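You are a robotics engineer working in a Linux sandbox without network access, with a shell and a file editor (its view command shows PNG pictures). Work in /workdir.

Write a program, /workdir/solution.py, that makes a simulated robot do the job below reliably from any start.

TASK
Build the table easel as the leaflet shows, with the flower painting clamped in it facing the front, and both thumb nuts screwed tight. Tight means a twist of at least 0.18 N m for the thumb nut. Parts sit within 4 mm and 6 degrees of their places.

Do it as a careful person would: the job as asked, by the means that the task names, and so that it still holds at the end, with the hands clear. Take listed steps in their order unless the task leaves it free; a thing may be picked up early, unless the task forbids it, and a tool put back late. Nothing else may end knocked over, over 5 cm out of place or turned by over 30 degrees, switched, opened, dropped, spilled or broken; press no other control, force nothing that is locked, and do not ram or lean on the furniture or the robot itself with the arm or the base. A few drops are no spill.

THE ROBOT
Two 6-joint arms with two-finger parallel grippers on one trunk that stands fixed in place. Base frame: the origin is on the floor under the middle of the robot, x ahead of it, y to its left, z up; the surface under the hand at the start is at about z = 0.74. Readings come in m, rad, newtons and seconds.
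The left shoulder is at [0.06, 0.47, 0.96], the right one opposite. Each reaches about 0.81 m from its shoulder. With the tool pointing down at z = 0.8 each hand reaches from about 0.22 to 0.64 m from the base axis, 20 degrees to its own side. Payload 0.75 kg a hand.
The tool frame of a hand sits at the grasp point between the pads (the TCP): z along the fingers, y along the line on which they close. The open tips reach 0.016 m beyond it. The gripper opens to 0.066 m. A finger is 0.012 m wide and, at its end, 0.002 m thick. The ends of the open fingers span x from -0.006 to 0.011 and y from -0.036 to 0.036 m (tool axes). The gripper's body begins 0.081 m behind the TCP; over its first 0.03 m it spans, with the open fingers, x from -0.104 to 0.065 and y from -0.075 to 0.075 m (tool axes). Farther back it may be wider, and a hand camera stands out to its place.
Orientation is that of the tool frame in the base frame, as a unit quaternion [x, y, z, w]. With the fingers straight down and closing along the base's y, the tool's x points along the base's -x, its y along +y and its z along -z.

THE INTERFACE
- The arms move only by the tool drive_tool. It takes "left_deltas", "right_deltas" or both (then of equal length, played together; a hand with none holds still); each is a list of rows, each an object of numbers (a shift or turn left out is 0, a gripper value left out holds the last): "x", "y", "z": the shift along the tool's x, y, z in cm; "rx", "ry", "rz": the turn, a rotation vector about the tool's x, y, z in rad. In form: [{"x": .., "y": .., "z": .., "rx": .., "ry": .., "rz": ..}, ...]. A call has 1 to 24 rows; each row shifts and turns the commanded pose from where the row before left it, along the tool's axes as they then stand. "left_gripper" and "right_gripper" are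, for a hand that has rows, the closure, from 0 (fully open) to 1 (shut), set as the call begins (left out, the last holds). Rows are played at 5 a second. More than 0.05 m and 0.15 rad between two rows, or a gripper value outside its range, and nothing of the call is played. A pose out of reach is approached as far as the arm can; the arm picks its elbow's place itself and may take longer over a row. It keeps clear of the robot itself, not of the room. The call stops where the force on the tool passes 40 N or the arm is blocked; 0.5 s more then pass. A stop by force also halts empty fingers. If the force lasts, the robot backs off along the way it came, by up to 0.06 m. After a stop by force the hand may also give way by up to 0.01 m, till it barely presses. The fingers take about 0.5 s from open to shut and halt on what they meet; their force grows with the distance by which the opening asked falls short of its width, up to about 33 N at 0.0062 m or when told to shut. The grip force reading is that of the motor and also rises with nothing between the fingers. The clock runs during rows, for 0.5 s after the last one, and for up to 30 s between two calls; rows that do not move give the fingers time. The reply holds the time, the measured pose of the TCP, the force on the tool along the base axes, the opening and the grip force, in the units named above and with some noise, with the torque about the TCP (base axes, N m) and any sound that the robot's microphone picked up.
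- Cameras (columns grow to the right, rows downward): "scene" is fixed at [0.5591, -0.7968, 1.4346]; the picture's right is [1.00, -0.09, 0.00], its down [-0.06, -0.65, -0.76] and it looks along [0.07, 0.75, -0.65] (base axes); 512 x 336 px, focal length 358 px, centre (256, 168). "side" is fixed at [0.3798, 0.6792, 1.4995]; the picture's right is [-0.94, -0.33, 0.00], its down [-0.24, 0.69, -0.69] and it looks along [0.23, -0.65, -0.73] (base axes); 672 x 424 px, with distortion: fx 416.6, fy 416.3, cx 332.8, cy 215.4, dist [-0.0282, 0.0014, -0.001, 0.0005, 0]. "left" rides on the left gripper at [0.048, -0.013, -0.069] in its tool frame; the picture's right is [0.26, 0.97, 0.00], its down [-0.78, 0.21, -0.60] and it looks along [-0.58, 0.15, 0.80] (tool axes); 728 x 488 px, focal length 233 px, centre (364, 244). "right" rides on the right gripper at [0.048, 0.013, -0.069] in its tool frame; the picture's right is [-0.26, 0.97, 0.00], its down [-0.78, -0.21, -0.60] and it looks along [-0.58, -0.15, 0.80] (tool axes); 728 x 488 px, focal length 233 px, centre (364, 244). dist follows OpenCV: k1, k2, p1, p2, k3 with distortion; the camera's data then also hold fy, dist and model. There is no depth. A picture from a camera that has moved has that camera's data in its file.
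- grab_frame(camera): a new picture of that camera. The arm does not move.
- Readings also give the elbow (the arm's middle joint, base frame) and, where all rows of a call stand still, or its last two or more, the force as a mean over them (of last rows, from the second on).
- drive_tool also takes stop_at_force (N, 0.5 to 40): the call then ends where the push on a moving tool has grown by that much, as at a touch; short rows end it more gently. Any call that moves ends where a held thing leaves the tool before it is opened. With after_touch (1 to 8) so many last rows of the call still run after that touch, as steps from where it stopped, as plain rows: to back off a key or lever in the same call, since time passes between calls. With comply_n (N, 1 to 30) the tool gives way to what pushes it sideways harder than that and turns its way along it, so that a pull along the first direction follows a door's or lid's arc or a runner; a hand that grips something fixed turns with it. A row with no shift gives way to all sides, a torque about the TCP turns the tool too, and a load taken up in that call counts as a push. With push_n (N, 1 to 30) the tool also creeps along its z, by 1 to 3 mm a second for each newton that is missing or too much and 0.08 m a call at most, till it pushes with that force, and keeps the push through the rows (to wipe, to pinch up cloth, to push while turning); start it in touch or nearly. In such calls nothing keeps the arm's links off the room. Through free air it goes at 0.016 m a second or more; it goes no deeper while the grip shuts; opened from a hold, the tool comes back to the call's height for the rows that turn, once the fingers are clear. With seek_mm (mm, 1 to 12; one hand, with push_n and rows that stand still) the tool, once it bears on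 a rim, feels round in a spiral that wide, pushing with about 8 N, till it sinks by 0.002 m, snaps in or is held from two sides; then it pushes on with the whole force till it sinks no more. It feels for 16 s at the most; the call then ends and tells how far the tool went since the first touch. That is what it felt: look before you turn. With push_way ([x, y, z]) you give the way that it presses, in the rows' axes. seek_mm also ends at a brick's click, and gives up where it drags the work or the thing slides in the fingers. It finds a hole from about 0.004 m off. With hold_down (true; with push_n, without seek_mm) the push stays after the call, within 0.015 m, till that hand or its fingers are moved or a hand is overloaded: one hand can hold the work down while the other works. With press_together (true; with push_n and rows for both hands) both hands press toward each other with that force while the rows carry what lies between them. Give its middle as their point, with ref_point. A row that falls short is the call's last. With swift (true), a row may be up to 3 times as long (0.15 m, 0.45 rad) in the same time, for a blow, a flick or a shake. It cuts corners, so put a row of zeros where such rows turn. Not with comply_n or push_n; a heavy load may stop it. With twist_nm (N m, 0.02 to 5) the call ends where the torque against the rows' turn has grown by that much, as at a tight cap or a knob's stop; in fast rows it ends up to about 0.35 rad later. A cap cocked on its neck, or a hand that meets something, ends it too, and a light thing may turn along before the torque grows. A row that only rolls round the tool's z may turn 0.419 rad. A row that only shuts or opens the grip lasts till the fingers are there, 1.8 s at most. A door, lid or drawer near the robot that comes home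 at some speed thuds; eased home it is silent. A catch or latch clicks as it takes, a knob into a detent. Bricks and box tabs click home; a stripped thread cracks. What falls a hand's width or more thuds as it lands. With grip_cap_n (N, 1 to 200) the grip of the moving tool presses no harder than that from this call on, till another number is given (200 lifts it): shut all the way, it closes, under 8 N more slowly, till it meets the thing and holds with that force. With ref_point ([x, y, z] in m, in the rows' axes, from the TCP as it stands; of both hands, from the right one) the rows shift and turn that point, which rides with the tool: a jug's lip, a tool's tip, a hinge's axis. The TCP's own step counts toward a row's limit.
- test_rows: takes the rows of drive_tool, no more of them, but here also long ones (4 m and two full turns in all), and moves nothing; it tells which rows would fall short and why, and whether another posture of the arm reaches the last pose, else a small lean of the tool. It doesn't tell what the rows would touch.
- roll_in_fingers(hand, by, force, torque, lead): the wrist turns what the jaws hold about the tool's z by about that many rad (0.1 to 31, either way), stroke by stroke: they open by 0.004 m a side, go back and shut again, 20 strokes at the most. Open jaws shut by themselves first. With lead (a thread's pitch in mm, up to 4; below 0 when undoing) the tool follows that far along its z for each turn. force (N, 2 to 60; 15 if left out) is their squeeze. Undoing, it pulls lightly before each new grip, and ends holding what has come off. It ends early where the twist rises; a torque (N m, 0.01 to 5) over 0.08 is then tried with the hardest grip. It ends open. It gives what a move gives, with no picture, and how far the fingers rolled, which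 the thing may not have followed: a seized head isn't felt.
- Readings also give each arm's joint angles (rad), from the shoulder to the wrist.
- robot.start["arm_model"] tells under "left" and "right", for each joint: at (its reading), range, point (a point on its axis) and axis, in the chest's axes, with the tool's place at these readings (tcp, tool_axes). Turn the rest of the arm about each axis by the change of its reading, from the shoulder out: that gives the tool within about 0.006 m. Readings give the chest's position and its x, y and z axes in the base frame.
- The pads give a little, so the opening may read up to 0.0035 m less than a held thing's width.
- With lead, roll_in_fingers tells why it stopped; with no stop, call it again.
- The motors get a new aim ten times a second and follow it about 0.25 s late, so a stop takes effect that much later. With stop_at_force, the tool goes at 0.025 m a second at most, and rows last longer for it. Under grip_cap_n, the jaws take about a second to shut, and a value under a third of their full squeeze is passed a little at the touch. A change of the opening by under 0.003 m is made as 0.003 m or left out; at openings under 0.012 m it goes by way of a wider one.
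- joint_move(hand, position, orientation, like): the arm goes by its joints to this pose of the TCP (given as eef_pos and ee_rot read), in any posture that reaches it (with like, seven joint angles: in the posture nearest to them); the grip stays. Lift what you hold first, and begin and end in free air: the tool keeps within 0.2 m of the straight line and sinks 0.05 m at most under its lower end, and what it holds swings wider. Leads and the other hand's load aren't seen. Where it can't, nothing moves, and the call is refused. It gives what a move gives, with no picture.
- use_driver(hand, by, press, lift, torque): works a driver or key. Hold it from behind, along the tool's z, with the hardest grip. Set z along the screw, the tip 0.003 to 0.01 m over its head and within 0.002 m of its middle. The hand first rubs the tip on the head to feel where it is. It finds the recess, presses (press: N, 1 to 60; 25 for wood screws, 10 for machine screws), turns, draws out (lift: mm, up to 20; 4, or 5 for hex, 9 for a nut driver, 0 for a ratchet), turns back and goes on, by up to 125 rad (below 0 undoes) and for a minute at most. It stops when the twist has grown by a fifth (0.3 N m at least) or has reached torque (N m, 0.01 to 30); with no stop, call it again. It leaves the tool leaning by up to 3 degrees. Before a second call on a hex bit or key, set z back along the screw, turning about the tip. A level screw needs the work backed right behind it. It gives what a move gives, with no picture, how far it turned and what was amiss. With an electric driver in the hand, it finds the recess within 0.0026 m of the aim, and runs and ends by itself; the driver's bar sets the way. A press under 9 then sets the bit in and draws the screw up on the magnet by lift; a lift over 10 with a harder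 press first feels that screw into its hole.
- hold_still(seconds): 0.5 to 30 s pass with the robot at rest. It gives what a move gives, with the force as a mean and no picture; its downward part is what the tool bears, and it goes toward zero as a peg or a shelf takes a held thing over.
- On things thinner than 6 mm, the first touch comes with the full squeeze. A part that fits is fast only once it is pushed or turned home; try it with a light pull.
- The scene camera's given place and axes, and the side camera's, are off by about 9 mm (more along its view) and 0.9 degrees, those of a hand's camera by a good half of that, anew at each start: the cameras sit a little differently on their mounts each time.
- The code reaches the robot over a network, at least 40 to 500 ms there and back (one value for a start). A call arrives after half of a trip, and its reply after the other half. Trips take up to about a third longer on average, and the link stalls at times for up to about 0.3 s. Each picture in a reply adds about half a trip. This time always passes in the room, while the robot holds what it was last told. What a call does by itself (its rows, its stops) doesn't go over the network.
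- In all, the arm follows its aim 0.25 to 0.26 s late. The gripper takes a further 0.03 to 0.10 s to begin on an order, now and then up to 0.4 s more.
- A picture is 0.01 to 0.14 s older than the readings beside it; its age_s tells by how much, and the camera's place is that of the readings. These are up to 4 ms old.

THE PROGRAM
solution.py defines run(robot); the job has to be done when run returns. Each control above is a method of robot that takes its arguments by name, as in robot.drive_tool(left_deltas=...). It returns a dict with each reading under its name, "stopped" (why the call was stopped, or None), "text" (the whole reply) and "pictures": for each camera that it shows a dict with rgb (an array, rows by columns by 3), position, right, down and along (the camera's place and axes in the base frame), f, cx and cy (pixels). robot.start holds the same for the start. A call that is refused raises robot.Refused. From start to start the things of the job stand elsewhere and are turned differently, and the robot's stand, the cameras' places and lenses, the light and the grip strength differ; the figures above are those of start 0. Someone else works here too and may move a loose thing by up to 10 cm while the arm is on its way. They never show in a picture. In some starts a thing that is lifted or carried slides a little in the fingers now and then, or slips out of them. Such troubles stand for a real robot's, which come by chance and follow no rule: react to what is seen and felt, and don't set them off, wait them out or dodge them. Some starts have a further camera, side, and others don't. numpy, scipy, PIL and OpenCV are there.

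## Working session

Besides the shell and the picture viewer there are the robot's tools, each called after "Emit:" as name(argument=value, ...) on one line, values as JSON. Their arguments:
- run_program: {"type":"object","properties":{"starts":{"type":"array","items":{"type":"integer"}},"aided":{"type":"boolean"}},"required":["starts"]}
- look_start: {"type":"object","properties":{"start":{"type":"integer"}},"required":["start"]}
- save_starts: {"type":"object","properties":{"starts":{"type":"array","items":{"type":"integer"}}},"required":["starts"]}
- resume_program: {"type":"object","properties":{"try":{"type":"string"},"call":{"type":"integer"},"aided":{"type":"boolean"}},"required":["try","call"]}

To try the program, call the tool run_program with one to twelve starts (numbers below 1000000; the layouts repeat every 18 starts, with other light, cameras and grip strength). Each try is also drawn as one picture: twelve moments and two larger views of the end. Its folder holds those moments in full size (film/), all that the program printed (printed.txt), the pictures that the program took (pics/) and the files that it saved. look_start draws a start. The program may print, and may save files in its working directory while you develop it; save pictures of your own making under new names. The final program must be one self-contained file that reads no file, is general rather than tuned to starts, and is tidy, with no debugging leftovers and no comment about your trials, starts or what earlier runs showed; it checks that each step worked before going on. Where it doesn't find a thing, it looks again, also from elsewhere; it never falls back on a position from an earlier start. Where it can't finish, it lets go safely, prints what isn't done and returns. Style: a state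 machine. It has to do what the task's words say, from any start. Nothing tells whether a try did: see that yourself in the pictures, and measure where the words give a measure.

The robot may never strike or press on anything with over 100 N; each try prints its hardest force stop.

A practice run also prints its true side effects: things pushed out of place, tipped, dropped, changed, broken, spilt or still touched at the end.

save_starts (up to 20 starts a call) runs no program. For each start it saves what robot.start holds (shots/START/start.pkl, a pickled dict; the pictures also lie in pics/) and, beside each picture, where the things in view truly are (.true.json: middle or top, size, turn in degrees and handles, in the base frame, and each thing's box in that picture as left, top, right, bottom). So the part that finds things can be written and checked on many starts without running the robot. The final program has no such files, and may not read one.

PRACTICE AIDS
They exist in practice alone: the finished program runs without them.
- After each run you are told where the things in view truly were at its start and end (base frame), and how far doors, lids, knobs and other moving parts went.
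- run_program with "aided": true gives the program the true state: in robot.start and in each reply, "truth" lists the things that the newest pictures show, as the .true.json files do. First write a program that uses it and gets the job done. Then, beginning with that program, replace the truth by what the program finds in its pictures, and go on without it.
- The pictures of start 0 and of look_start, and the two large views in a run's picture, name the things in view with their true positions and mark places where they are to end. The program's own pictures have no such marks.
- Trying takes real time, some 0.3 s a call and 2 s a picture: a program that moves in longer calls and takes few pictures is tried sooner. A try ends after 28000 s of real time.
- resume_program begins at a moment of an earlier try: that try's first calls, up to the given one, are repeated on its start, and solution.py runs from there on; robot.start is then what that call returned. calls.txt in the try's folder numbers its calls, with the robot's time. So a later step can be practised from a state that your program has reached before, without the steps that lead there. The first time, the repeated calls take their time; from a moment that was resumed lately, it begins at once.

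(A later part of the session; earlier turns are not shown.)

```bash
cd /workdir && cat src/i_plan.py src/j_hands.py
```

```text
# ---------------------------------------------------------------- planning grasps

HEAD = np.array([-23, 0, 67]) * MM  # the face of a stop pin's head, in the upright's frame
HOVER, LIFT, NOTCH = 6 * MM, 30 * MM, 7.5 * DEG


class Grasp:
    """A tool pose T in a part's frame, with the width that it spans and how poor a hold it gives.

    Fingers that come at a lean turn the part as they shut; seated is the tool's pose after that.
    """

    def __init__(self, seated, width, cost=0.0, lean=0.0):
        self.seated, self.width, self.cost, self.lean = seated, width, cost + abs(lean) / 2, lean
        self.T = seated @ pose(PADS) @ turn(X, lean * DEG) @ pose(-PADS)


def grasps(part, leans=(0,)):
    out = []
    for point, closing, width, cost in part.grips:
        for y in (closing, -closing):
            for angle in np.arange(0, 360, 7.5) * DEG:
                z = rot(y * angle) @ np.roll(closing, 1)
                R = np.column_stack([np.cross(y, z), y, z])
                out += [Grasp(pose(np.array(point) * MM - R @ PADS, R), width * MM, cost, lean) for lean in leans]
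    return out


def line(T, shift, step=12 * MM):
    """Poses from T to T moved by shift."""
    count = int(norm(shift) / step) + 2
    return np.array([shifted(T, shift * k) for k in np.linspace(0, 1, count)])


def awkwardness(arm, tools, fine=True):
    """The cost of ways (rows of tool poses): an arm is clumsy near its limits, stretched, or with a straight wrist.

    For fine work a stretched arm is worse still, as it sways.
    """
    Q, margin = arm.chain.solve(tools)
    cost = 3 * ramp(margin, 0.08, 0) ** 2 + 12 * ramp(margin, 0.01, -0.04)
    cost += 2 * ramp(Q[..., 2], 1.1, 0.5) ** 2 + 7 * fine * ramp(Q[..., 2], 0.75, 0.5) + ramp(Q[..., 4], 0.6, 0.2) ** 2
    lowest = (tools[..., 2, :3] @ HOUSING_BALLS[:, :3].T - HOUSING_BALLS[:, 3]).min(-1) + tools[..., 2, 3]
    fair = (margin.min(-1) > -0.04) & (lowest.min(-1) > TABLE_Z) & (np.abs(np.diff(Q, axis=-2)).max((-1, -2)) < 1.2)
    return np.where(fair, cost.max(-1), np.inf)


def cramp(room):
    return np.inf if room < -2 * MM else 3 * ramp(room, 8 * MM, 1 * MM) ** 2 + 12 * ramp(room, 2.5 * MM, -2 * MM)


def way_out(arm, T, opening, ignore=(), length=35 * MM):
    """The shift that takes the open hand off T with the most room, and that room."""
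    best, back = (None, -np.inf), -T[:3, 2]
    for way in (back, unit(back + Z), Z):
        Q, margin = arm.chain.solve(line(T, way * length, 7 * MM))
        if margin.min() > min(margin[0], 0) - 0.03:
            room = arm.clearance(Q, opening, ignore, load=False, other=False, enough=9 * MM).min()
            if room > best[1] + 0.5 * MM:
                best = way * length, room
            if room > 8 * MM or room < -4 * MM and way is back and arm.clearance(Q[0], opening, ignore, False, False) < 0:
                break
    return best


def gape(grasp):
    return min(grasp.width + 16 * MM, FULL_OPENING)


def ways_to(arm, part, path, holds, fine=True):
    """For each grasp and each turn that leaves the part alike: the tool's way along the part's path, and its cost."""
    tools = np.array(path)[None, None] @ part.alike[None, :, None] @ np.array(holds)[:, None, None]
    return tools, awkwardness(arm, tools, fine)


def roomiest(arm, part, grasp, tools, costs, resting):
    """The cheapest of some ways with room for the hand; each way begins where the hand is open. Cost and number."""
    best, ignore = (np.inf, None), () if resting else [part]
    opening = gape(grasp) if resting else min(grasp.width + 8 * MM, FULL_OPENING)
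    for k in np.argsort(costs)[:18]:
        if costs[k] >= best[0]:
            break
        room = way_out(arm, tools[k, 0], opening, ignore)[1]
        if room > -2 * MM:
            Q = arm.chain.solve(tools[k, 1:])[0]
            room = min(room, arm.clearance(Q, grasp.width, [part], False, False, 9 * MM).min())
        best = min(best, (costs[k] + cramp(room), k), key=lambda b: b[0])
    return best


def plan(arms, part, path, leans=(0,), extra=lambda arm, tools: 0):
    """The best arm and grasp to take a part from where it lies along a path (listed from its end), or None."""
    holds, options, best = grasps(part, leans), [], (np.inf, None)
    for arm in arms:
        picks = ways_to(arm, part, line(part.T, Z * LIFT, LIFT), [g.T for g in holds], False)
        places = ways_to(arm, part, path, [g.seated for g in holds])
        costs = places[1] + extra(arm, places[0])
        for k, grasp in enumerate(holds):
            options.append((grasp.cost + picks[1][k].min() + costs[k].min(), arm, grasp,
                            picks[0][k], picks[1][k], places[0][k], costs[k]))
    for bound, arm, grasp, pick_tools, pick_costs, place_tools, place_costs in sorted(options, key=lambda o: o[0]):
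        if bound >= best[0]:
            break
        cost, pick = roomiest(arm, part, grasp, pick_tools, pick_costs, True)
        if cost + grasp.cost + place_costs.min() < best[0]:
            more, place = roomiest(arm, part, grasp, place_tools, place_costs, False)
            if grasp.cost + cost + more < best[0]:
                best = grasp.cost + cost + more, (arm, grasp, pick, place)
    return best


def resting_places(world, part, dice):
    """Poses at which the part would lie level and free, on the boards or on the table between them."""
    inside = around(world.worktop(), 5 * MM)
    eye = world.worktop().mean(0) + 30 * Z
    rays = unit(np.c_[AREA[inside], np.full(inside.sum(), TABLE_Z)] - eye)
    heights = np.zeros(inside.shape, np.float32)
    others = [p for p in world.known() if p is not part]
    heights[inside] = np.maximum(eye[2] + rays[:, 2] * cast(others, eye, rays)[0], TABLE_Z)
    corners = apply(part.rests[0], part.shape.corners)
    foot, half = np.r_[(corners.min(0) + corners.max(0))[:2] / 2, corners[:, 2].min()], np.ptp(corners, axis=0)[:2] / 2
    places = []
    for yaw in heading(world.home[:3, 0]) + np.arange(0, 360, 7.5) * DEG:
        out = footprint(half, yaw, 8 * MM).max(-1)
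        core = footprint(np.minimum(half, 0.7 * half.max() + 8 * MM), yaw, 8 * MM).max(-1)
        top = cv2.dilate(heights, (out < 7 * MM).astype(np.uint8))
        bottom = cv2.erode(heights, (core < 4 * MM).astype(np.uint8))
        cells = np.argwhere((top - bottom < 2.5 * MM) & (np.abs(top - TABLE_Z) < 12 * MM))
        for i, j in dice.permutation(cells)[:12]:
            spot = np.r_[AREA[i, j], (top[i, j] + bottom[i, j]) / 2]
            places.append(pose(spot, about(2, yaw)) @ pose(-foot) @ part.rests[0])
    return np.array(places).reshape(-1, 4, 4)


def costs_at(places, arm, part, grasp):
    tools = places[:, None] @ part.alike @ grasp.seated
    return awkwardness(arm, np.stack([tools, tools + pose(Z * LIFT) - np.eye(4)], axis=2)).min(1)


def linking_costs(places, arms, part, path, resting, leans=(0,)):
    """For each resting place, about what it costs to move the part between there and a path with one grasp."""
    holds, least = grasps(part, leans), np.full(len(places), np.inf)
    for arm in arms:
        tools, costs = ways_to(arm, part, path, [g.T for g in holds], not resting)
        order = [k for k in np.argsort(costs.min(1)) if costs[k].min() < np.inf]
        for k in order[::len(order) // 120 + 1]:
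            cost = holds[k].cost + roomiest(arm, part, holds[k], tools[k], costs[k], resting)[0]
            if cost < np.inf:
                least = np.minimum(least, cost + costs_at(places, arm, part, holds[k]))
    return least


def sweep(arm, nut, hold):
    """The longest stroke with which a hand can turn a nut clockwise: tool poses in the nut's frame."""
    middle = heading(nut.T[:3, 3] - arm.chain.shoulder) - heading((nut.T @ hold)[:3, 2])
    stroke = np.array([turn(Z, middle - a) @ hold for a in np.arange(-16, 17) * NOTCH])
    tools = nut.T @ stroke
    Q = arm.chain.solve(tools)[0]
    good = awkwardness(arm, np.stack([tools[:-1], tools[1:]], axis=1)) < 2
    good &= np.abs(np.diff(Q, axis=0)).max(1) < 0.4
    if good.any():
        good[good] = arm.clearance(Q[1:][good], 42 * MM, [nut], False, False, 9 * MM) > 2.5 * MM
    first, last = max(np.flatnonzero(np.diff(np.r_[0, good, 0])).reshape(-1, 2), key=np.ptp, default=(0, 0))
    return stroke[first:last + 1]


def pokes():
    """Poses of a shut hand whose foremost corner bears on a pin's head, in the upright's frame, and their costs."""
    tip, poses, costs = np.array([(x, y, 16) for x in (-1.2, 8.5) for y in (-1.8, 1.8)]) * MM, [], []
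    for yaw, pitch, roll in np.mgrid[-27:28:9, 2:19:4, -90:91:15].reshape(3, -1).T * DEG:
        R = about(2, yaw) @ about(1, pitch) @ about(0, roll) @ np.column_stack([-Z, Y, X])
        ends = tip @ R.T
        foremost = ends[ends[:, 0] > ends[:, 0].max() - 0.3 * MM].mean(0)
        for low in (0, 1.2, 2.4):
            poses.append(pose(HEAD - Z * low * MM - foremost, R))
            costs.append(0.5 * low + 3 * abs(yaw))
    return np.array(poses), np.array(costs)


# ---------------------------------------------------------------- taking and placing

class Hands(Eyes):
    """Grasps parts and brings them home, with the other hand's camera as a second eye."""

    def reach(self, arm, part, grasp, doubt):
        """Bring the open hand round a part, looking on the way."""
        out = way_out(arm, part.T @ grasp.T, gape(grasp))[0]
        arm.set_jaws(gape(grasp))
        arm.travel(arm.chain.solve(shifted(part.T @ grasp.T, out))[0])
        for share, sigma in ((0.5, (3, 3, 1.2, 1, 1, doubt)), (0.0, (1.5, 1.5, 0.8, 0.7, 0.7, 1))):
            before = part.middle()  # dev
            view = arm.view()
            match = confirm(part, view, self.world, sigma)
            log('reach', part.name, round(match, 2), (part.middle() - before) / MM, gap(shifted(part.T @ grasp.T, out * (1 if share else 0.5)), arm.T) / UNITS)  # dev
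            snap('reach', [view], self.world, 2, at=part.T @ grasp.T @ [*PADS, 1], half=150)  # dev
            if match < 0.4:
                raise Trouble(f'the {part.name} is no longer where it was')
            goal = shifted(part.T @ grasp.T, out * share)
            arm.slide(goal, 6 * MM)
            arm.settle(goal, (1.5, 1.5) if share else (1.2, 0.8, 1.0, 1.5, 1.5, 1.5))
        log('at grasp', gap(goal, arm.T) / UNITS)  # dev

    def shut(self, arm, part, grasp, **options):
        arm.set_jaws(0, 6, **options)
        log('shut', arm.opening / MM, self.robot.last[arm.side + '_grip_force'])  # dev
        if not -5 * MM < arm.opening - grasp.width < (4 + abs(grasp.lean) / 2) * MM:
            raise Trouble(f'the fingers shut to {arm.opening / MM:.0f} mm on the {part.name}')
        arm.hold(part)

    def in_fingers(self, arm, doubt=1.0):
        """The slack of a held part: the fingers centre it between them, but it may slide and swing there."""
        pads, part = arm.T @ pose(PADS), arm.held
        spot = apply(inv(part.T), pads[:3, 3])
        if len(part.alike) > 2:
            across, middle = unit(part.T[:3, :3].T @ pads[:3, 1] * [1, 1, 0]), np.zeros(3)
        else:
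            across, middle = self.grasp.seated[:3, 1], apply(self.grasp.seated, PADS)
        centred = pose(spot + across * ((middle - spot) @ across), part.T[:3, :3].T @ pads[:3, :3])
        centred[:3, :3] = rot(np.cross(centred[:3, 1], across)) @ centred[:3, :3]
        return Slack([part], (doubt, 0.3, doubt, 1.2, 2 * doubt, 1.0), pads, pads @ inv(centred))

    def find_in_fingers(self, arm, views):
        """Fit the held part where it was, and where a wide search puts it; keep the clearly better of the two."""
        part, known, results = arm.held, self.world.known(), []
        margin = 0.04 if len(views) > 1 and not self.side else 0.12
        for doubt, enough in ((1, 1 - 2 * margin), (4, 0.5), (10, 0)):
            if doubt > 1:
                part.T = results[0][1]
                hunt(views, self.in_fingers(arm, doubt), known)
            share, points = fit(views, [part], [self.in_fingers(arm, 1)] + jitter(views, 1), known)[part]
            results.append((share - margin * len(results), part.T))
            if max(r[0] for r in results) > enough:
                break
        before = arm.grip  # dev
        share, part.T = max(results, key=lambda r: r[0])
        arm.hold(part)
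        log('hold', [round(float(r[0]), 2) for r in results], points, mm(pose(-PADS) @ arm.grip @ inv(before) @ pose(PADS)))  # dev
        return share

    def firm(self, arm):
        """Whether the finger tips still bear well within the held part's outline."""
        shape, tips = arm.held.shape, np.array([apply(T, PADS) for T in (inv(arm.grip), self.grasp.seated)])
        now, meant = np.minimum(tips - shape.low, shape.high - tips)[:, np.abs(arm.grip[1, :3]) < 0.8].min(1)
        return now > 0.3 * meant

    def let_go(self, arm, part, extra=8 * MM):
        arm.hold(None)
        arm.set_jaws(min(arm.opening + extra, FULL_OPENING), grip_cap_n=NO_CAP)
        out = way_out(arm, arm.T, arm.opening, [part])[0]
        arm.slide(shifted(arm.T, Z * 30 * MM if out is None else out), 5 * MM)

    def watch(self, arm, views, doubt=1.0, unsure=None):
        """Fit the easel and the held part in pictures, this hand's first. Gives the share of each one's edges found."""
        part, world = arm.held, self.world
        slacks = world.easel_slacks(doubt, unsure) + [Slack([v], (2, 0.4)) for v in views[1:]]
        slacks += [self.in_fingers(arm, doubt)] if part else []
        shares = fit(views, world.easel() + [part] * bool(part), slacks, world.known(), (7, 5, 3, 2, 2))
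        if part:
            wanted = 0.45 * (len(part.alike) <= 2) if doubt <= 1 else 0.6 if self.side else 0.9
            if shares[part][0] < wanted:
                shares[part] = self.find_in_fingers(arm, views), shares[part][1]
        arm.hold(part)
        return shares

    def locate(self, part, views):
        """Fit a built part with little trust in its place. Gives how well it matches, and its error in mm and degrees."""
        share, points = self.watch(views[0].arm, views, 1.0, part)[part]
        error = gap(inv(self.world.place(part, part.side, part.out)) @ part.T @ inv(part.twist), np.eye(4))
        error[2] += part.out
        match = share * min(1, 0.3 + filled(part, views, self.world))
        log('locate', part.name, part.side, match, points, error / UNITS)  # dev
        return match, error / UNITS * [1, 1, 1, 1, 1, len(part.alike) <= 2]

    def second_eye(self, arm, point, axis):
        """Take the other hand's camera to see a point from across this hand's line of sight."""
        other = arm.other
        sight = unit((arm.T @ arm.mount)[:3, 3] - point)
        home = unit((other.chain.shoulder - point) * [1, 1, 0])
        across = unit(np.cross(axis, sight))
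        across *= np.sign(across @ home)
        toward = unit(across + 0.7 * home + 0.5 * axis + 0.25 * Z)
        points = point + 4 * MM * np.array([[0, 0, 0], across, -across, axis, 3 * axis])
        return any(self.look(other, points, distance, toward, spread, but=[arm.held], floor=TABLE_Z + 0.07)
                   for distance, spread in ((0.13, 0.6), (0.18, 0.7), (0.26, 0.8)))
```

```bash
cd /workdir && cat src/m_job.py src/f_parts.py
```

```text
# ---------------------------------------------------------------- states: the job as a whole

class Job(Fastening):
    """The state machine. A state that meets trouble is followed by recover, and too much of it by give_up."""

    def __init__(self, robot):
        super().__init__(robot)
        world = self.world
        self.steps = [(world.uprights, 1), (world.uprights, -1), (world.pins, 1), (world.pins, -1), ([world.ledge], 0),
                      ([world.painting], 0), ([world.clamp], 0), ([world.rail], 0), (world.nuts, 1), (world.nuts, -1)]
        self.state, self.failed, self.arm, self.part, self.side = 'survey', None, self.left, None, 0
        self.troubles = self.setbacks = self.lost = self.draws = self.pokes = self.all_pokes = 0
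        self.views, self.sought, self.tight = [], [], []
        self.engaged = self.second = self.stopover = self.inspected = False
        self.twist, self.aside, self.counter = np.eye(4), np.eye(4), np.zeros(3)

    def step(self):
        try:
            self.state = getattr(self, self.state)()
        except Exception as trouble:
            print(f'{self.state}: {trouble}')
            log('TROUBLE', trouble if isinstance(trouble, Trouble) else traceback.format_exc())  # dev
            self.failed, self.troubles, self.setbacks = self.state, self.troubles + 1, self.setbacks + 1
            self.state = 'recover' if self.troubles < 9 and self.setbacks < 30 else 'give_up'

    def survey(self):
        world, views = self.world, self.calibrate()
        for arm in self.arms:
            side = np.sign(arm.chain.shoulder[1])
            spot = square(world.base.T[:3, 3] + [-0.04, 0.28 * side, 0], 0.13)
            for toward in ([-0.35, 0.45 * side, 1], [-0.35, -0.35 * side, 1], [-0.7, 0, 1]):
                views.append(self.look(arm, spot, 0.3, toward, 0.2, floor=TABLE_Z + 0.17))
            self.park(arm)
        world.home, self.views = world.base.T, [view for view in views if view]
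        self.account(self.views, 0.04)
        log('found', ' '.join('%s%d' % (p.name[:2], 100 * p.worth if p.T is not None else 0) for p in world.parts))  # dev
        return 'choose'

    def seek(self):
        """Look for what is missing where the cameras have looked least, farther and farther off."""
        world, self.lost = self.world, self.lost + 1
        part = next(p for p in world.parts if p.T is None)
        if self.lost > 20:
            print(f'The {part.name} is nowhere to be found.')
            return 'give_up'
        margin = 0.04 if self.lost < 4 and part.last is None else 0.14
        if part.last is not None and self.lost < 5:
            area = around(part.last, 0.02 + 0.03 * self.lost)
        else:
            area = around(world.worktop(), margin if world.boards[0].T is not None else 0.3)
        twins = [p.middle() for p in world.known() if p.name == part.name and not p.built]
        likely = [part.last] * (part.last is not None) + twins + [world.home[:3, 3]]
        spots = [p for p in part.hunches if all(norm((p - done)[:2]) > 0.04 for done in self.sought)]
        table = (AREA[..., 0] > world.home[0, 3] - 0.18) & (AREA[..., 0] < 0.7)
        spot = spots[0] if spots and self.lost % 3 else blind_spot(self.views, area & table, likely[0])
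        self.sought.append(spot)
        arm, tall = self.nearest(spot), world.painting.T is None
        self.park(arm.other)
        views = self.look_down(arm, spot, 0.07, 0.27 if tall else 0.2, 2, 0.16 if tall else 0.1)
        for other in world.known():
            loose = other not in world.easel() + world.boards and not other.lodged
            if loose and self.failed and sum(shown(view, other, world) > 0.8 for view in views) > 1:
                if judge(other, views, world, (3, 3, 2, 2, 2, 2)) < 0.35:
                    other.lose()
        self.views = views + self.views[:24]
        self.account(self.views, margin)
        log('seek', part.name, spot / MM, ' '.join('%s%d' % (p.name[:2], 100 * p.worth if p.T is not None else 0) for p in world.parts if not p.built))  # dev
        snap('seek', views, world)  # dev
        return 'choose'

    def stand(self):
        """Where the base is to stand: nearer and turned toward the right arm, as far as the other things allow."""
        world, centre = self.world, pose((BASE.low + BASE.high) / 2)
        home, options = world.home @ centre, []
        wanted = np.clip(([0.52, 0.02, 0] - home[:3, 3]) * [1, 0.4, 0], [-0.038, -0.022, 0], [0, 0.022, 0])
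        for x, y, angle in np.mgrid[-40:1:5, -36:37:4, 22:-1:-2].reshape(3, -1).T:
            if np.hypot(x, y) <= 40:
                shift = np.array([x, y, 0]) * MM
                options.append((norm((shift - wanted) * [1, 0.5, 0]) / (8 * MM) + (22 - angle) / 4,
                                nudged(home, np.r_[shift, 0, 0, angle * DEG]) @ inv(centre)))
        room = min(6 * MM, world.room(world.base, world.base.T))
        for _, goal in sorted(options, key=lambda o: o[0]):
            if all(world.room(world.base, nudged(world.base.T, gap(goal, world.base.T) * k)) >= room for k in (1, 0.6, 0.3)):
                return goal
        return world.home

    def base_astray(self, limits=(45 * MM, 27 * DEG)):
        centre = pose((BASE.low + BASE.high) / 2)
        d = gap(self.world.base.T @ centre, self.world.home @ centre)
        return norm(d[:2]) > limits[0] or abs(d[5]) > limits[1]

    def best_drag(self, goal):
        """The cost, arm and grasp with which the base is best slid to a goal."""
        base, options, best = self.world.base, [], (np.inf, None, None)
        path, holds = [nudged(base.T, gap(goal, base.T) * k) for k in np.linspace(0, 1, 5)], grasps(base, base.leans)
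        for arm in self.arms:
            tools, costs = ways_to(arm, base, path, [g.T for g in holds], False)
            for k, grasp in enumerate(holds):
                fault = abs(grasp.T[2, 2] + 0.7) + abs(grasp.lean) / 6 + 0.3 * self.troubles * self.dice.random()
                options.append((fault + costs[k, 0], fault, arm, grasp, tools[k], costs[k]))
        for bound, fault, arm, grasp, tools, costs in sorted(options, key=lambda o: o[0]):
            if bound < best[0]:
                best = min(best, (fault + roomiest(arm, base, grasp, tools, costs, True)[0], arm, grasp), key=lambda b: b[0])
        return best

    def draw_base(self):
        """Slide the base a little way over the table, so that both arms reach all of the easel."""
        world, base, stand, options = self.world, self.world.base, self.stand(), []
        for share in (1, 0.5, 0):
            goal = nudged(base.T, gap(stand, base.T) * [1, 1, 1, 1, 1, share])
            cost, arm, grasp = self.best_drag(goal)
            options.append((cost + 6 * (1 - share), goal, arm, grasp))
        cost, goal, arm, self.grasp = min(options, key=lambda o: o[0])
        if cost == np.inf:
            raise Trouble('no hand can take hold of the base')
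        log('drag', arm.side, mm(self.grasp.T), mm(inv(world.home) @ goal))  # dev
        self.arm, self.part = arm, base
        self.park(arm.other)
        self.reach(arm, base, self.grasp, 1)
        self.shut(arm, base, self.grasp)
        lead = np.zeros(6)
        for stage in range(7):
            d = gap(goal, base.T) * [1, 1, 0, 0, 0, 1]
            if norm(d[:2]) < 3 * MM and abs(d[5]) < 1.5 * DEG:
                break
            lead[:2] += 0.5 * d[:2] * (stage > 0) * min(1, 8 * MM / norm(d[:2]))
            arm.slide(nudged(base.T, np.repeat([0.8, 0.6], 3) * d + lead) @ inv(arm.grip), 4 * MM, False, base.T[:3, 3])
            log('dragged', mm(inv(world.home) @ base.T))  # dev
        arm.follow([arm.q], False)
        world.rebuild()
        self.let_go(arm, base, 20 * MM)
        self.find_easel(arm)
        d = gap(stand, base.T)
        self.draws += 1 if self.draws or norm(d[:2]) < 8 * MM and abs(d[5]) < 4 * DEG else 0.5
        self.park(arm)
        return 'choose'

    def choose(self):
        """Decide what comes next."""
        world = self.world
        if any(p.T is None for p in world.parts):
            return 'seek'
        if self.draws < 1 or self.draws < 5 and self.base_astray():
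            return 'draw_base'
        loose = [nut for nut in world.nuts if nut.built and nut not in self.tight]
        due = self.pins_due(0.5) if self.part in world.pins or self.pins_due() else []
        due = self.pins_due(0.35) if self.inspected else due
        if due or loose:
            self.part = (due + loose)[0]
            return 'see_pin' if due else 'grip_nut'
        if not self.steps:
            return 'finish' if self.inspected else 'inspect'
        parts, self.side = self.steps[0]
        parts = [p for p in parts if p.lodged] or [p for p in parts if not p.built]
        cost, best, self.part = min(((*self.direct_plan(p), p) for p in parts), key=lambda p: p[0])
        self.arm = best[0] if best else self.nearest(self.part.middle())
        if not self.part.sure:
            return 'spot'
        other = self.stopover_plan(self.part) if cost > 4 and not self.part.lodged else (np.inf, None)
        self.stopover = other[0] + 3 < cost
        if min(cost, other[0]) == np.inf:
            self.part.sure = False
            raise Trouble(f'no arm can bring the {self.part.name} to its place')
        self.arm, self.grasp, pick, _ = other[1] if self.stopover else best
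        self.part.T = self.part.T @ self.part.alike[pick]
        log('plan', self.part.name, self.arm.side, cost, other[0], self.grasp.lean, apply(self.grasp.T, PADS) / MM, (self.part.T @ self.grasp.T)[:3, :3].T.ravel())  # dev
        return 'take'

    def inspect(self):
        """A last look at the whole easel. The pins are seen to after it."""
        views = self.face(self.world.painting)
        for part in [p for p in self.world.easel()[1:] if p not in self.world.pins]:
            match, error = self.locate(part, views)
            if match > 0.45 and np.any(np.abs(error) > [4, 4, 4, 6, 6, 6]):
                print(f'The {part.name} is not quite in its place.')
        snap('inspect', views, self.world)  # dev
        for pin in self.world.pins:
            pin.seen = -np.inf
        self.inspected = True
        return 'choose'

    def finish(self):
        for arm in self.arms:
            self.park(arm)
        print('The easel is built and both thumb nuts are tight.')
        return None

    def recover(self):
        """Get the hand free, and learn what the trouble has changed."""
        world, arm, part, held = self.world, self.arm, self.part, self.arm.held
        for each in self.arms:
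            each.claim = []
        if world.home is None:
            return 'survey'
        if held and held is not world.base and arm.opening >= 0.6 * arm.span:
            if self.engaged and self.failed == 'recover':
                return 'release'
            if self.engaged:
                self.withdraw()
            if self.failed in ('align', 'enter', 'insert') and self.troubles % 2 and self.firm(arm):
                self.park(arm)
                self.note_easel(arm.other)
                return 'carry'
            return 'set_down'
        self.views, self.sought, self.lost = [], [], 0
        if held or arm.clearance(arm.q, other=False)[0] < 15 * MM:
            self.let_go(arm, part, 12 * MM if held or arm.opening > 5 * MM or not part.built else 0)
        if self.engaged:
            return 'check'
        if held and held is not world.base:
            held.lose()
        if self.failed not in ('spot', 'take', 'seek', 'choose'):
            self.park(arm.other)
            self.note_easel(arm)
        return 'choose'

    def give_up(self):
        """Put down what is held, clear the hands and say what is left."""
        def unload():
            if self.arm.held and self.arm.held is not self.world.base and not self.engaged:
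                self.set_down()

        for action in (unload, lambda: self.let_go(self.arm, self.part), lambda: self.park(self.arm),
                       lambda: self.park(self.arm.other)):
            try:
                action()
            except Exception as trouble:
                print(f'give_up: {trouble}')
        left = [f'place the {parts[0].name}' for parts, _ in self.steps] + ['tighten a thumb nut'] * (2 - len(self.tight))
        print('Not done:', ', '.join(left or ['the last check']))
        return None


def run(robot):
    job = Job(robot)
    while job.state:
        job.step()


# ---------------------------------------------------------------- the kit (mm; x to the back, y to the left, z up)

SPAN = 60  # from the easel's middle to each upright
FOOT = 8.2  # the height of a socket's floor


def slotted(x, half_length, z, hole, middle=0):
    """A bar along y with a rectangular hole for each upright."""
    near, far = max(x[0], middle - hole[0]), middle + hole[0]
    inner, outer = SPAN - hole[1], SPAN + hole[1]
    sides = [box(part, (-half_length, half_length), z) for part in ((x[0], near), (far, x[1])) if part[0] < part[1]]
    return sides + [box((near, far), y, z) for y in ((-half_length, -outer), (-inner, inner), (outer, half_length))]


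BASE = Shape([box((-75, 65), (-100, 100), (0, 21))] + slotted((-20, 20), 100, (21, 51), (7.15, 11.15)))
UPRIGHT = Shape([stack([(0, 5.04, 9.04), (3, 6.84, 10.84), (225.3, 6.84, 10.84), (232, 3.44, 7.34)]),
                 rod([(232, 2.8), (253.5, 2.8), (255, 1.6)], STEEL),
                 rod([(-6.86, 2.9), (6.86, 2.9)], HOLE, (0, 67), axis=0)])
PIN = Shape([rod([(0, 1.5), (2.5, 2.6), (18, 2.6)], STEEL), rod([(18, 6.5), (32.4, 6.5), (34, 5.3)], RED)], 0.5 * MM)
LEDGE = Shape(slotted((-33, 18), 105, (0, 14), (7.45, 11.45)) + slotted((-6, 18), 105, (14, 26), (7.45, 11.45))
              + [box((-33, -24.5), (-105, 105), (14, 26))])
PAINTING = Shape([box((-7.5, 7.5), (-85, 85), (0, 120), WHITE)])
CLAMP = Shape(slotted((-33, 18), 83, (6, 18), (7.4, 11.4)) + slotted((-5.8, 18), 83, (0, 6), (7.4, 11.4))
              + [box((-33, -28.2), (-83, 83), (0, 6))])
RAIL = Shape([box((-11, 11), (-83, 83), (0, 14))]
             + [rod([(-0.02, 3.3), (14.02, 3.3)], HOLE, (0, s * SPAN)) for s in (-1, 1)])
NUT = Shape([rod([(0, 12.7), (1.5, 14.3), (14.3, 14.3), (17, 11.7)], KNOB, sides=32)], 0.5 * MM)
UPRIGHT_BOARD = Shape([box((-100, 100), (-140, 140), (0, 8), BOARD), box((-85, -45), (25, 135), (8, 28))]
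                      + [box((-15, 95), (y - 5, y + 5), (8, 16)) for y in (-70, 90)])
RAIL_BOARD = Shape([box((-122, 122), (-115, 115), (0, 8), BOARD)]
                   + [box((x - 4, x + 4), (y - 8, y + 8), (8, 26)) for x in (92.5, 117.5) for y in (-60, 60)])
IN_HOLDER = pose(np.array([105, 0, 8]) * MM)  # the painting on the rail board

PLAY = {UPRIGHT: (0.2, 0.2, 0.2, 0.3, 0.3, 0.5), PIN: (0.5, 0.5, 1, 1.5, 1.5, 0.5), LEDGE: (0.3, 0.3, 0.7, 0.5, 1.5, 0.3),
        PAINTING: (1, 2, 0.7, 0.5, 1, 0.5), CLAMP: (0.25, 0.25, 1, 0.5, 1.5, 0.3), RAIL: (0.25, 0.25, 0.3, 0.3, 1, 0.3),
        NUT: (0.5, 0.5, 0.7, 1, 1, 0.5)}  # of each built part in its place, in mm and degrees
FLAT, ON_FRONT, ON_SIDE, OVERTURNED = np.eye(4), turn(Y, np.pi / 2), turn(X, np.pi / 2), turn(Y, np.pi)


def spins(count):
    return [turn(Z, 2 * np.pi * k / count) for k in range(count)]


def grips(points, closing, width, middle=0, axis=1):
    """Places for the fingers; one is the poorer the farther it lies from the middle of the part's long axis."""
    return [(point, closing, width, abs(point[axis] - middle) / 60) for point in points]


class Fit:
    """How a part goes home, in mm.

    Short of home by way it is clear of everything, at mouth it must be within gate of its line, and once it is depth
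    farther in it is guided. The hand's aim may lead it by push. It cannot be pushed farther than to seat,
    and may be let go once it is near that.
    """

    def __init__(self, way, mouth, depth, gate, push, seat=0, near=2.5):
        self.way, self.mouth, self.depth, self.gate, self.push = np.array([way, mouth, depth, gate, push]) * MM
        self.seat, self.near = seat * MM, near * MM


class Part(Body):
    """A thing of the job: what it looks like, how it can lie, where it can be held and which turns leave it alike.

    Once built it sits on a side of the easel, still out from home, and twisted by one of those turns.
    A loose part may be sure (just seen from nearby), lodged (stuck on its way home) or lost (last is where it was).
    """

    def __init__(self, name, shape, material, rests, grips=(), alike=spins(1), fit=None):
        super().__init__(name, shape)
        self.material, self.rests, self.grips, self.alike = material, rests, grips, np.array(alike)
        self.leans = (0,) if len(alike) > 2 else (0, -4, 4, -8, 8, -12, 12, -16, 16)
        self.halves = 1 if shape in (RAIL, PAINTING) else 2
        self.fit, self.built, self.side, self.out, self.twist = fit, False, 0, 0.0, np.eye(4)
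        self.play = PLAY.get(shape)
        self.sure, self.lodged, self.last, self.origin, self.hunches, self.seen = False, False, None, None, [], -np.inf

    def lose(self):
        self.last = self.last if self.T is None else self.middle()
        self.T, self.built, self.sure, self.lodged = None, False, False, False

    def radius(self):
        return norm(self.shape.high - self.shape.low) / 2


class World:
    def __init__(self):
        self.base = Part('base', BASE, WOOD, [FLAT], grips([(0, y, 38) for y in (-84, -35, 0, 35, 84)], X, 40))
        self.boards = [Part('upright board', UPRIGHT_BOARD, BOARD, [FLAT]),
                       Part('rail board', RAIL_BOARD, BOARD, [FLAT])]
        holds = [hold for closing, width in ((Y, 22), (X, 14))
                 for hold in grips([(0, 0, z) for z in (110, 130, 150, 170)], closing, width, 120, 2)]
        self.uprights = [Part('upright', UPRIGHT, WOOD, [ON_FRONT, ON_SIDE], holds, spins(2), Fit(43, 43, 5, 1.2, 12))
                         for _ in range(2)]
        self.pins = [Part('stop pin', PIN, RED, [ON_FRONT, FLAT, OVERTURNED], grips([(0, 0, 27)], Y, 13), spins(36),
                          Fit(18, 18, 3, 1.0, 3, near=8)) for _ in range(2)]
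        holds = grips([(-7.5, y, 14) for y in (-92, -84, 0, 84, 92)], X, 51)
        self.ledge = Part('ledge', LEDGE, WOOD, [FLAT], holds, fit=Fit(182.5, 159.5, 8, 2.5, 8))
        holds = grips([(0, y, 105) for y in (0, 25, -25, 38, -38, 80, -80)], X, 15)
        self.painting = Part('painting', PAINTING, WHITE, [FLAT], holds, fit=Fit(12, 12, 4, 2.0, 5))
        holds = grips([(-7.5, y, 11) for y in range(-75, 76, 15)], X, 51)
        self.clamp = Part('clamp', CLAMP, WOOD, [FLAT], holds, fit=Fit(54.5, 31.5, 8, 2.5, 8))
        holds = grips([(0, y, 10) for y in range(-75, 76, 15)], X, 22)
        self.rail = Part('head rail', RAIL, WOOD, [FLAT], holds, spins(2), Fit(23, 23, 4, 1.3, 6))
        self.nuts = [Part('thumb nut', NUT, KNOB, [FLAT, OVERTURNED, ON_FRONT], grips([(0, 0, 11)], Y, 28.4), spins(36),
                          Fit(9, 9, 1, 1.0, 3, seat=6.2)) for _ in range(2)]
        self.parts = [self.base, self.painting, self.boards[0], self.ledge, self.clamp, *self.uprights, self.rail,
                      self.boards[1], *self.pins, *self.nuts]
        self.home = None  # the base's pose at the start

    def worktop(self):
        """Corners of the part of the table that the kit takes up."""
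        return np.vstack([apply(self.home, BASE.corners)] + [b.corners() for b in self.boards if b.T is not None])

    def easel(self):
        return [self.base] + [p for p in self.parts if p.built]

    def rebuild(self):
        """Put the built parts where the base's pose says."""
        for part in sorted(self.easel()[1:], key=lambda p: p not in self.uprights):
            part.T = None if self.base.T is None else self.place(part, part.side, part.out) @ part.twist

    def easel_slacks(self, doubt, unsure=None):
        """The easel may shift on the table, its frame may lean in the sockets, and each part has play in its place."""
        base, easel, lean = self.base, self.easel(), np.eye(4)
        flat = pose([*base.T[:2, 3], TABLE_Z], about(2, heading(base.T[:3, 0])))
        slacks = [Slack(easel, (2 * doubt, 2 * doubt, 1.5, 0.3, 0.3, doubt), anchor=flat)]
        if self.ledge.built:
            frame = self.between_uprights(20)
            lean = frame @ inv(base.T @ pose(Z * (FOOT + 20) * MM))
            slacks.append(Slack(easel[1:], (0.2, 0.2, 0.2, 0.6, 0.6, 0.5), frame, inv(lean) @ easel[1].T))
        for part in easel[1:]:
            play = (1.5, 1.5, 5, 2, 2, 2) if part is unsure else part.play
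            if part in self.uprights and self.clamp.built:
                play = (0.1, 0.1, 0.2, 0.05, 0.15, 0.5)
            home = self.place(part, part.side, part.out) @ part.twist
            slacks.append(Slack([part], play, part.T @ inv(part.twist), lean @ home if part in self.uprights else home))
        return slacks

    def known(self):
        return [p for p in self.parts if p.T is not None]

    def overlaps(self, part):
        """Whether the part's middle lies within another thing."""
        return any(p.shape.distance(apply(inv(p.T), [part.middle()]))[0] < -1 * MM
                   for p in self.known() if p is not part)

    def room(self, part, T):
        """The least distance from a part at pose T to the loose things."""
        return min((min(p.shape.distance(apply(inv(p.T) @ T, part.shape.hull)).min(),
                        part.shape.distance(apply(inv(T) @ p.T, p.shape.hull)).min())
                    for p in self.known() if p is not part and not p.built), default=1.0)

    def floor(self, points, but):
        """The height of what lies under some points."""
        above = points.mean(0) + 10 * Z
        below = [p for p in self.known() if p is not but and p.T[2, 3] < TABLE_Z + 0.04]
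        return max(TABLE_Z, above[2] - cast(below, above, unit(points - above))[0].min())

    def lay(self, part, xy, R):
        """Set a part's pose to rest, turned by R, with its middle over xy."""
        part.T = pose(R=R)
        part.T = shifted(part.T, np.r_[xy, 0] - part.middle())
        long = np.linalg.svd(part.shape.corners - part.shape.corners.mean(0))[2][0]
        line = part.middle() + np.linspace(-0.4, 0.4, 41)[:, None] * (R @ long) * np.ptp(part.shape.corners @ long)
        floor = TABLE_Z if part is self.base or part in self.boards else self.floor(line, part)
        part.T = shifted(part.T, Z * (floor - part.corners()[:, 2].min()))

    def between_uprights(self, height):
        """The frame midway between the uprights, so many mm above their feet."""
        a, b = sorted((apply(u.T, Z * height * MM) for u in self.uprights), key=lambda p: p @ self.base.T[:3, 1])
        y = unit(b - a)
        x = unit(np.cross(y, sum(u.T[:3, 2] for u in self.uprights)))
        return pose((a + b) / 2, np.column_stack([x, y, np.cross(x, y)]))

    def upright_at(self, side):
        """The pose of the built upright on one side (1 left, -1 right), with its x to the back."""
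        T = max((u.T for u in self.uprights if u.built), key=lambda T: side * T[:3, 3] @ self.base.T[:3, 1])
        return T @ turn(Z, np.pi * (T[:3, 0] @ self.base.T[:3, 0] < 0))

    def place(self, part, side, out=0.0):
        """A part's pose when it is still out (in m) short of home on its way in."""
        if part in self.uprights:
            return self.base.T @ pose(np.array([0, side * SPAN, FOOT]) * MM + Z * out)
        if part in self.pins:
            return self.upright_at(side) @ pose(np.array([11, 0, 67]) * MM - X * out, about(1, -np.pi / 2))
        if part in self.nuts:
            return self.upright_at(side) @ pose(Z * (246 * MM + out))
        if part is self.painting:
            high = out / MM  # it comes from the front, and its foot slides down the uprights into the channel
            back, tilt = 0.5 * ramp(high, 3, 9) - 2 * max(high - 19, 0) - 14.4, 0.7 + 1.8 * ramp(high, 0, 8)
            return self.between_uprights(86.6 + high) @ pose(X * back * MM, about(1, -tilt * DEG))
        return self.between_uprights({self.ledge: 72.5, self.clamp: 200.5, self.rail: 232}[part] + out / MM)
```

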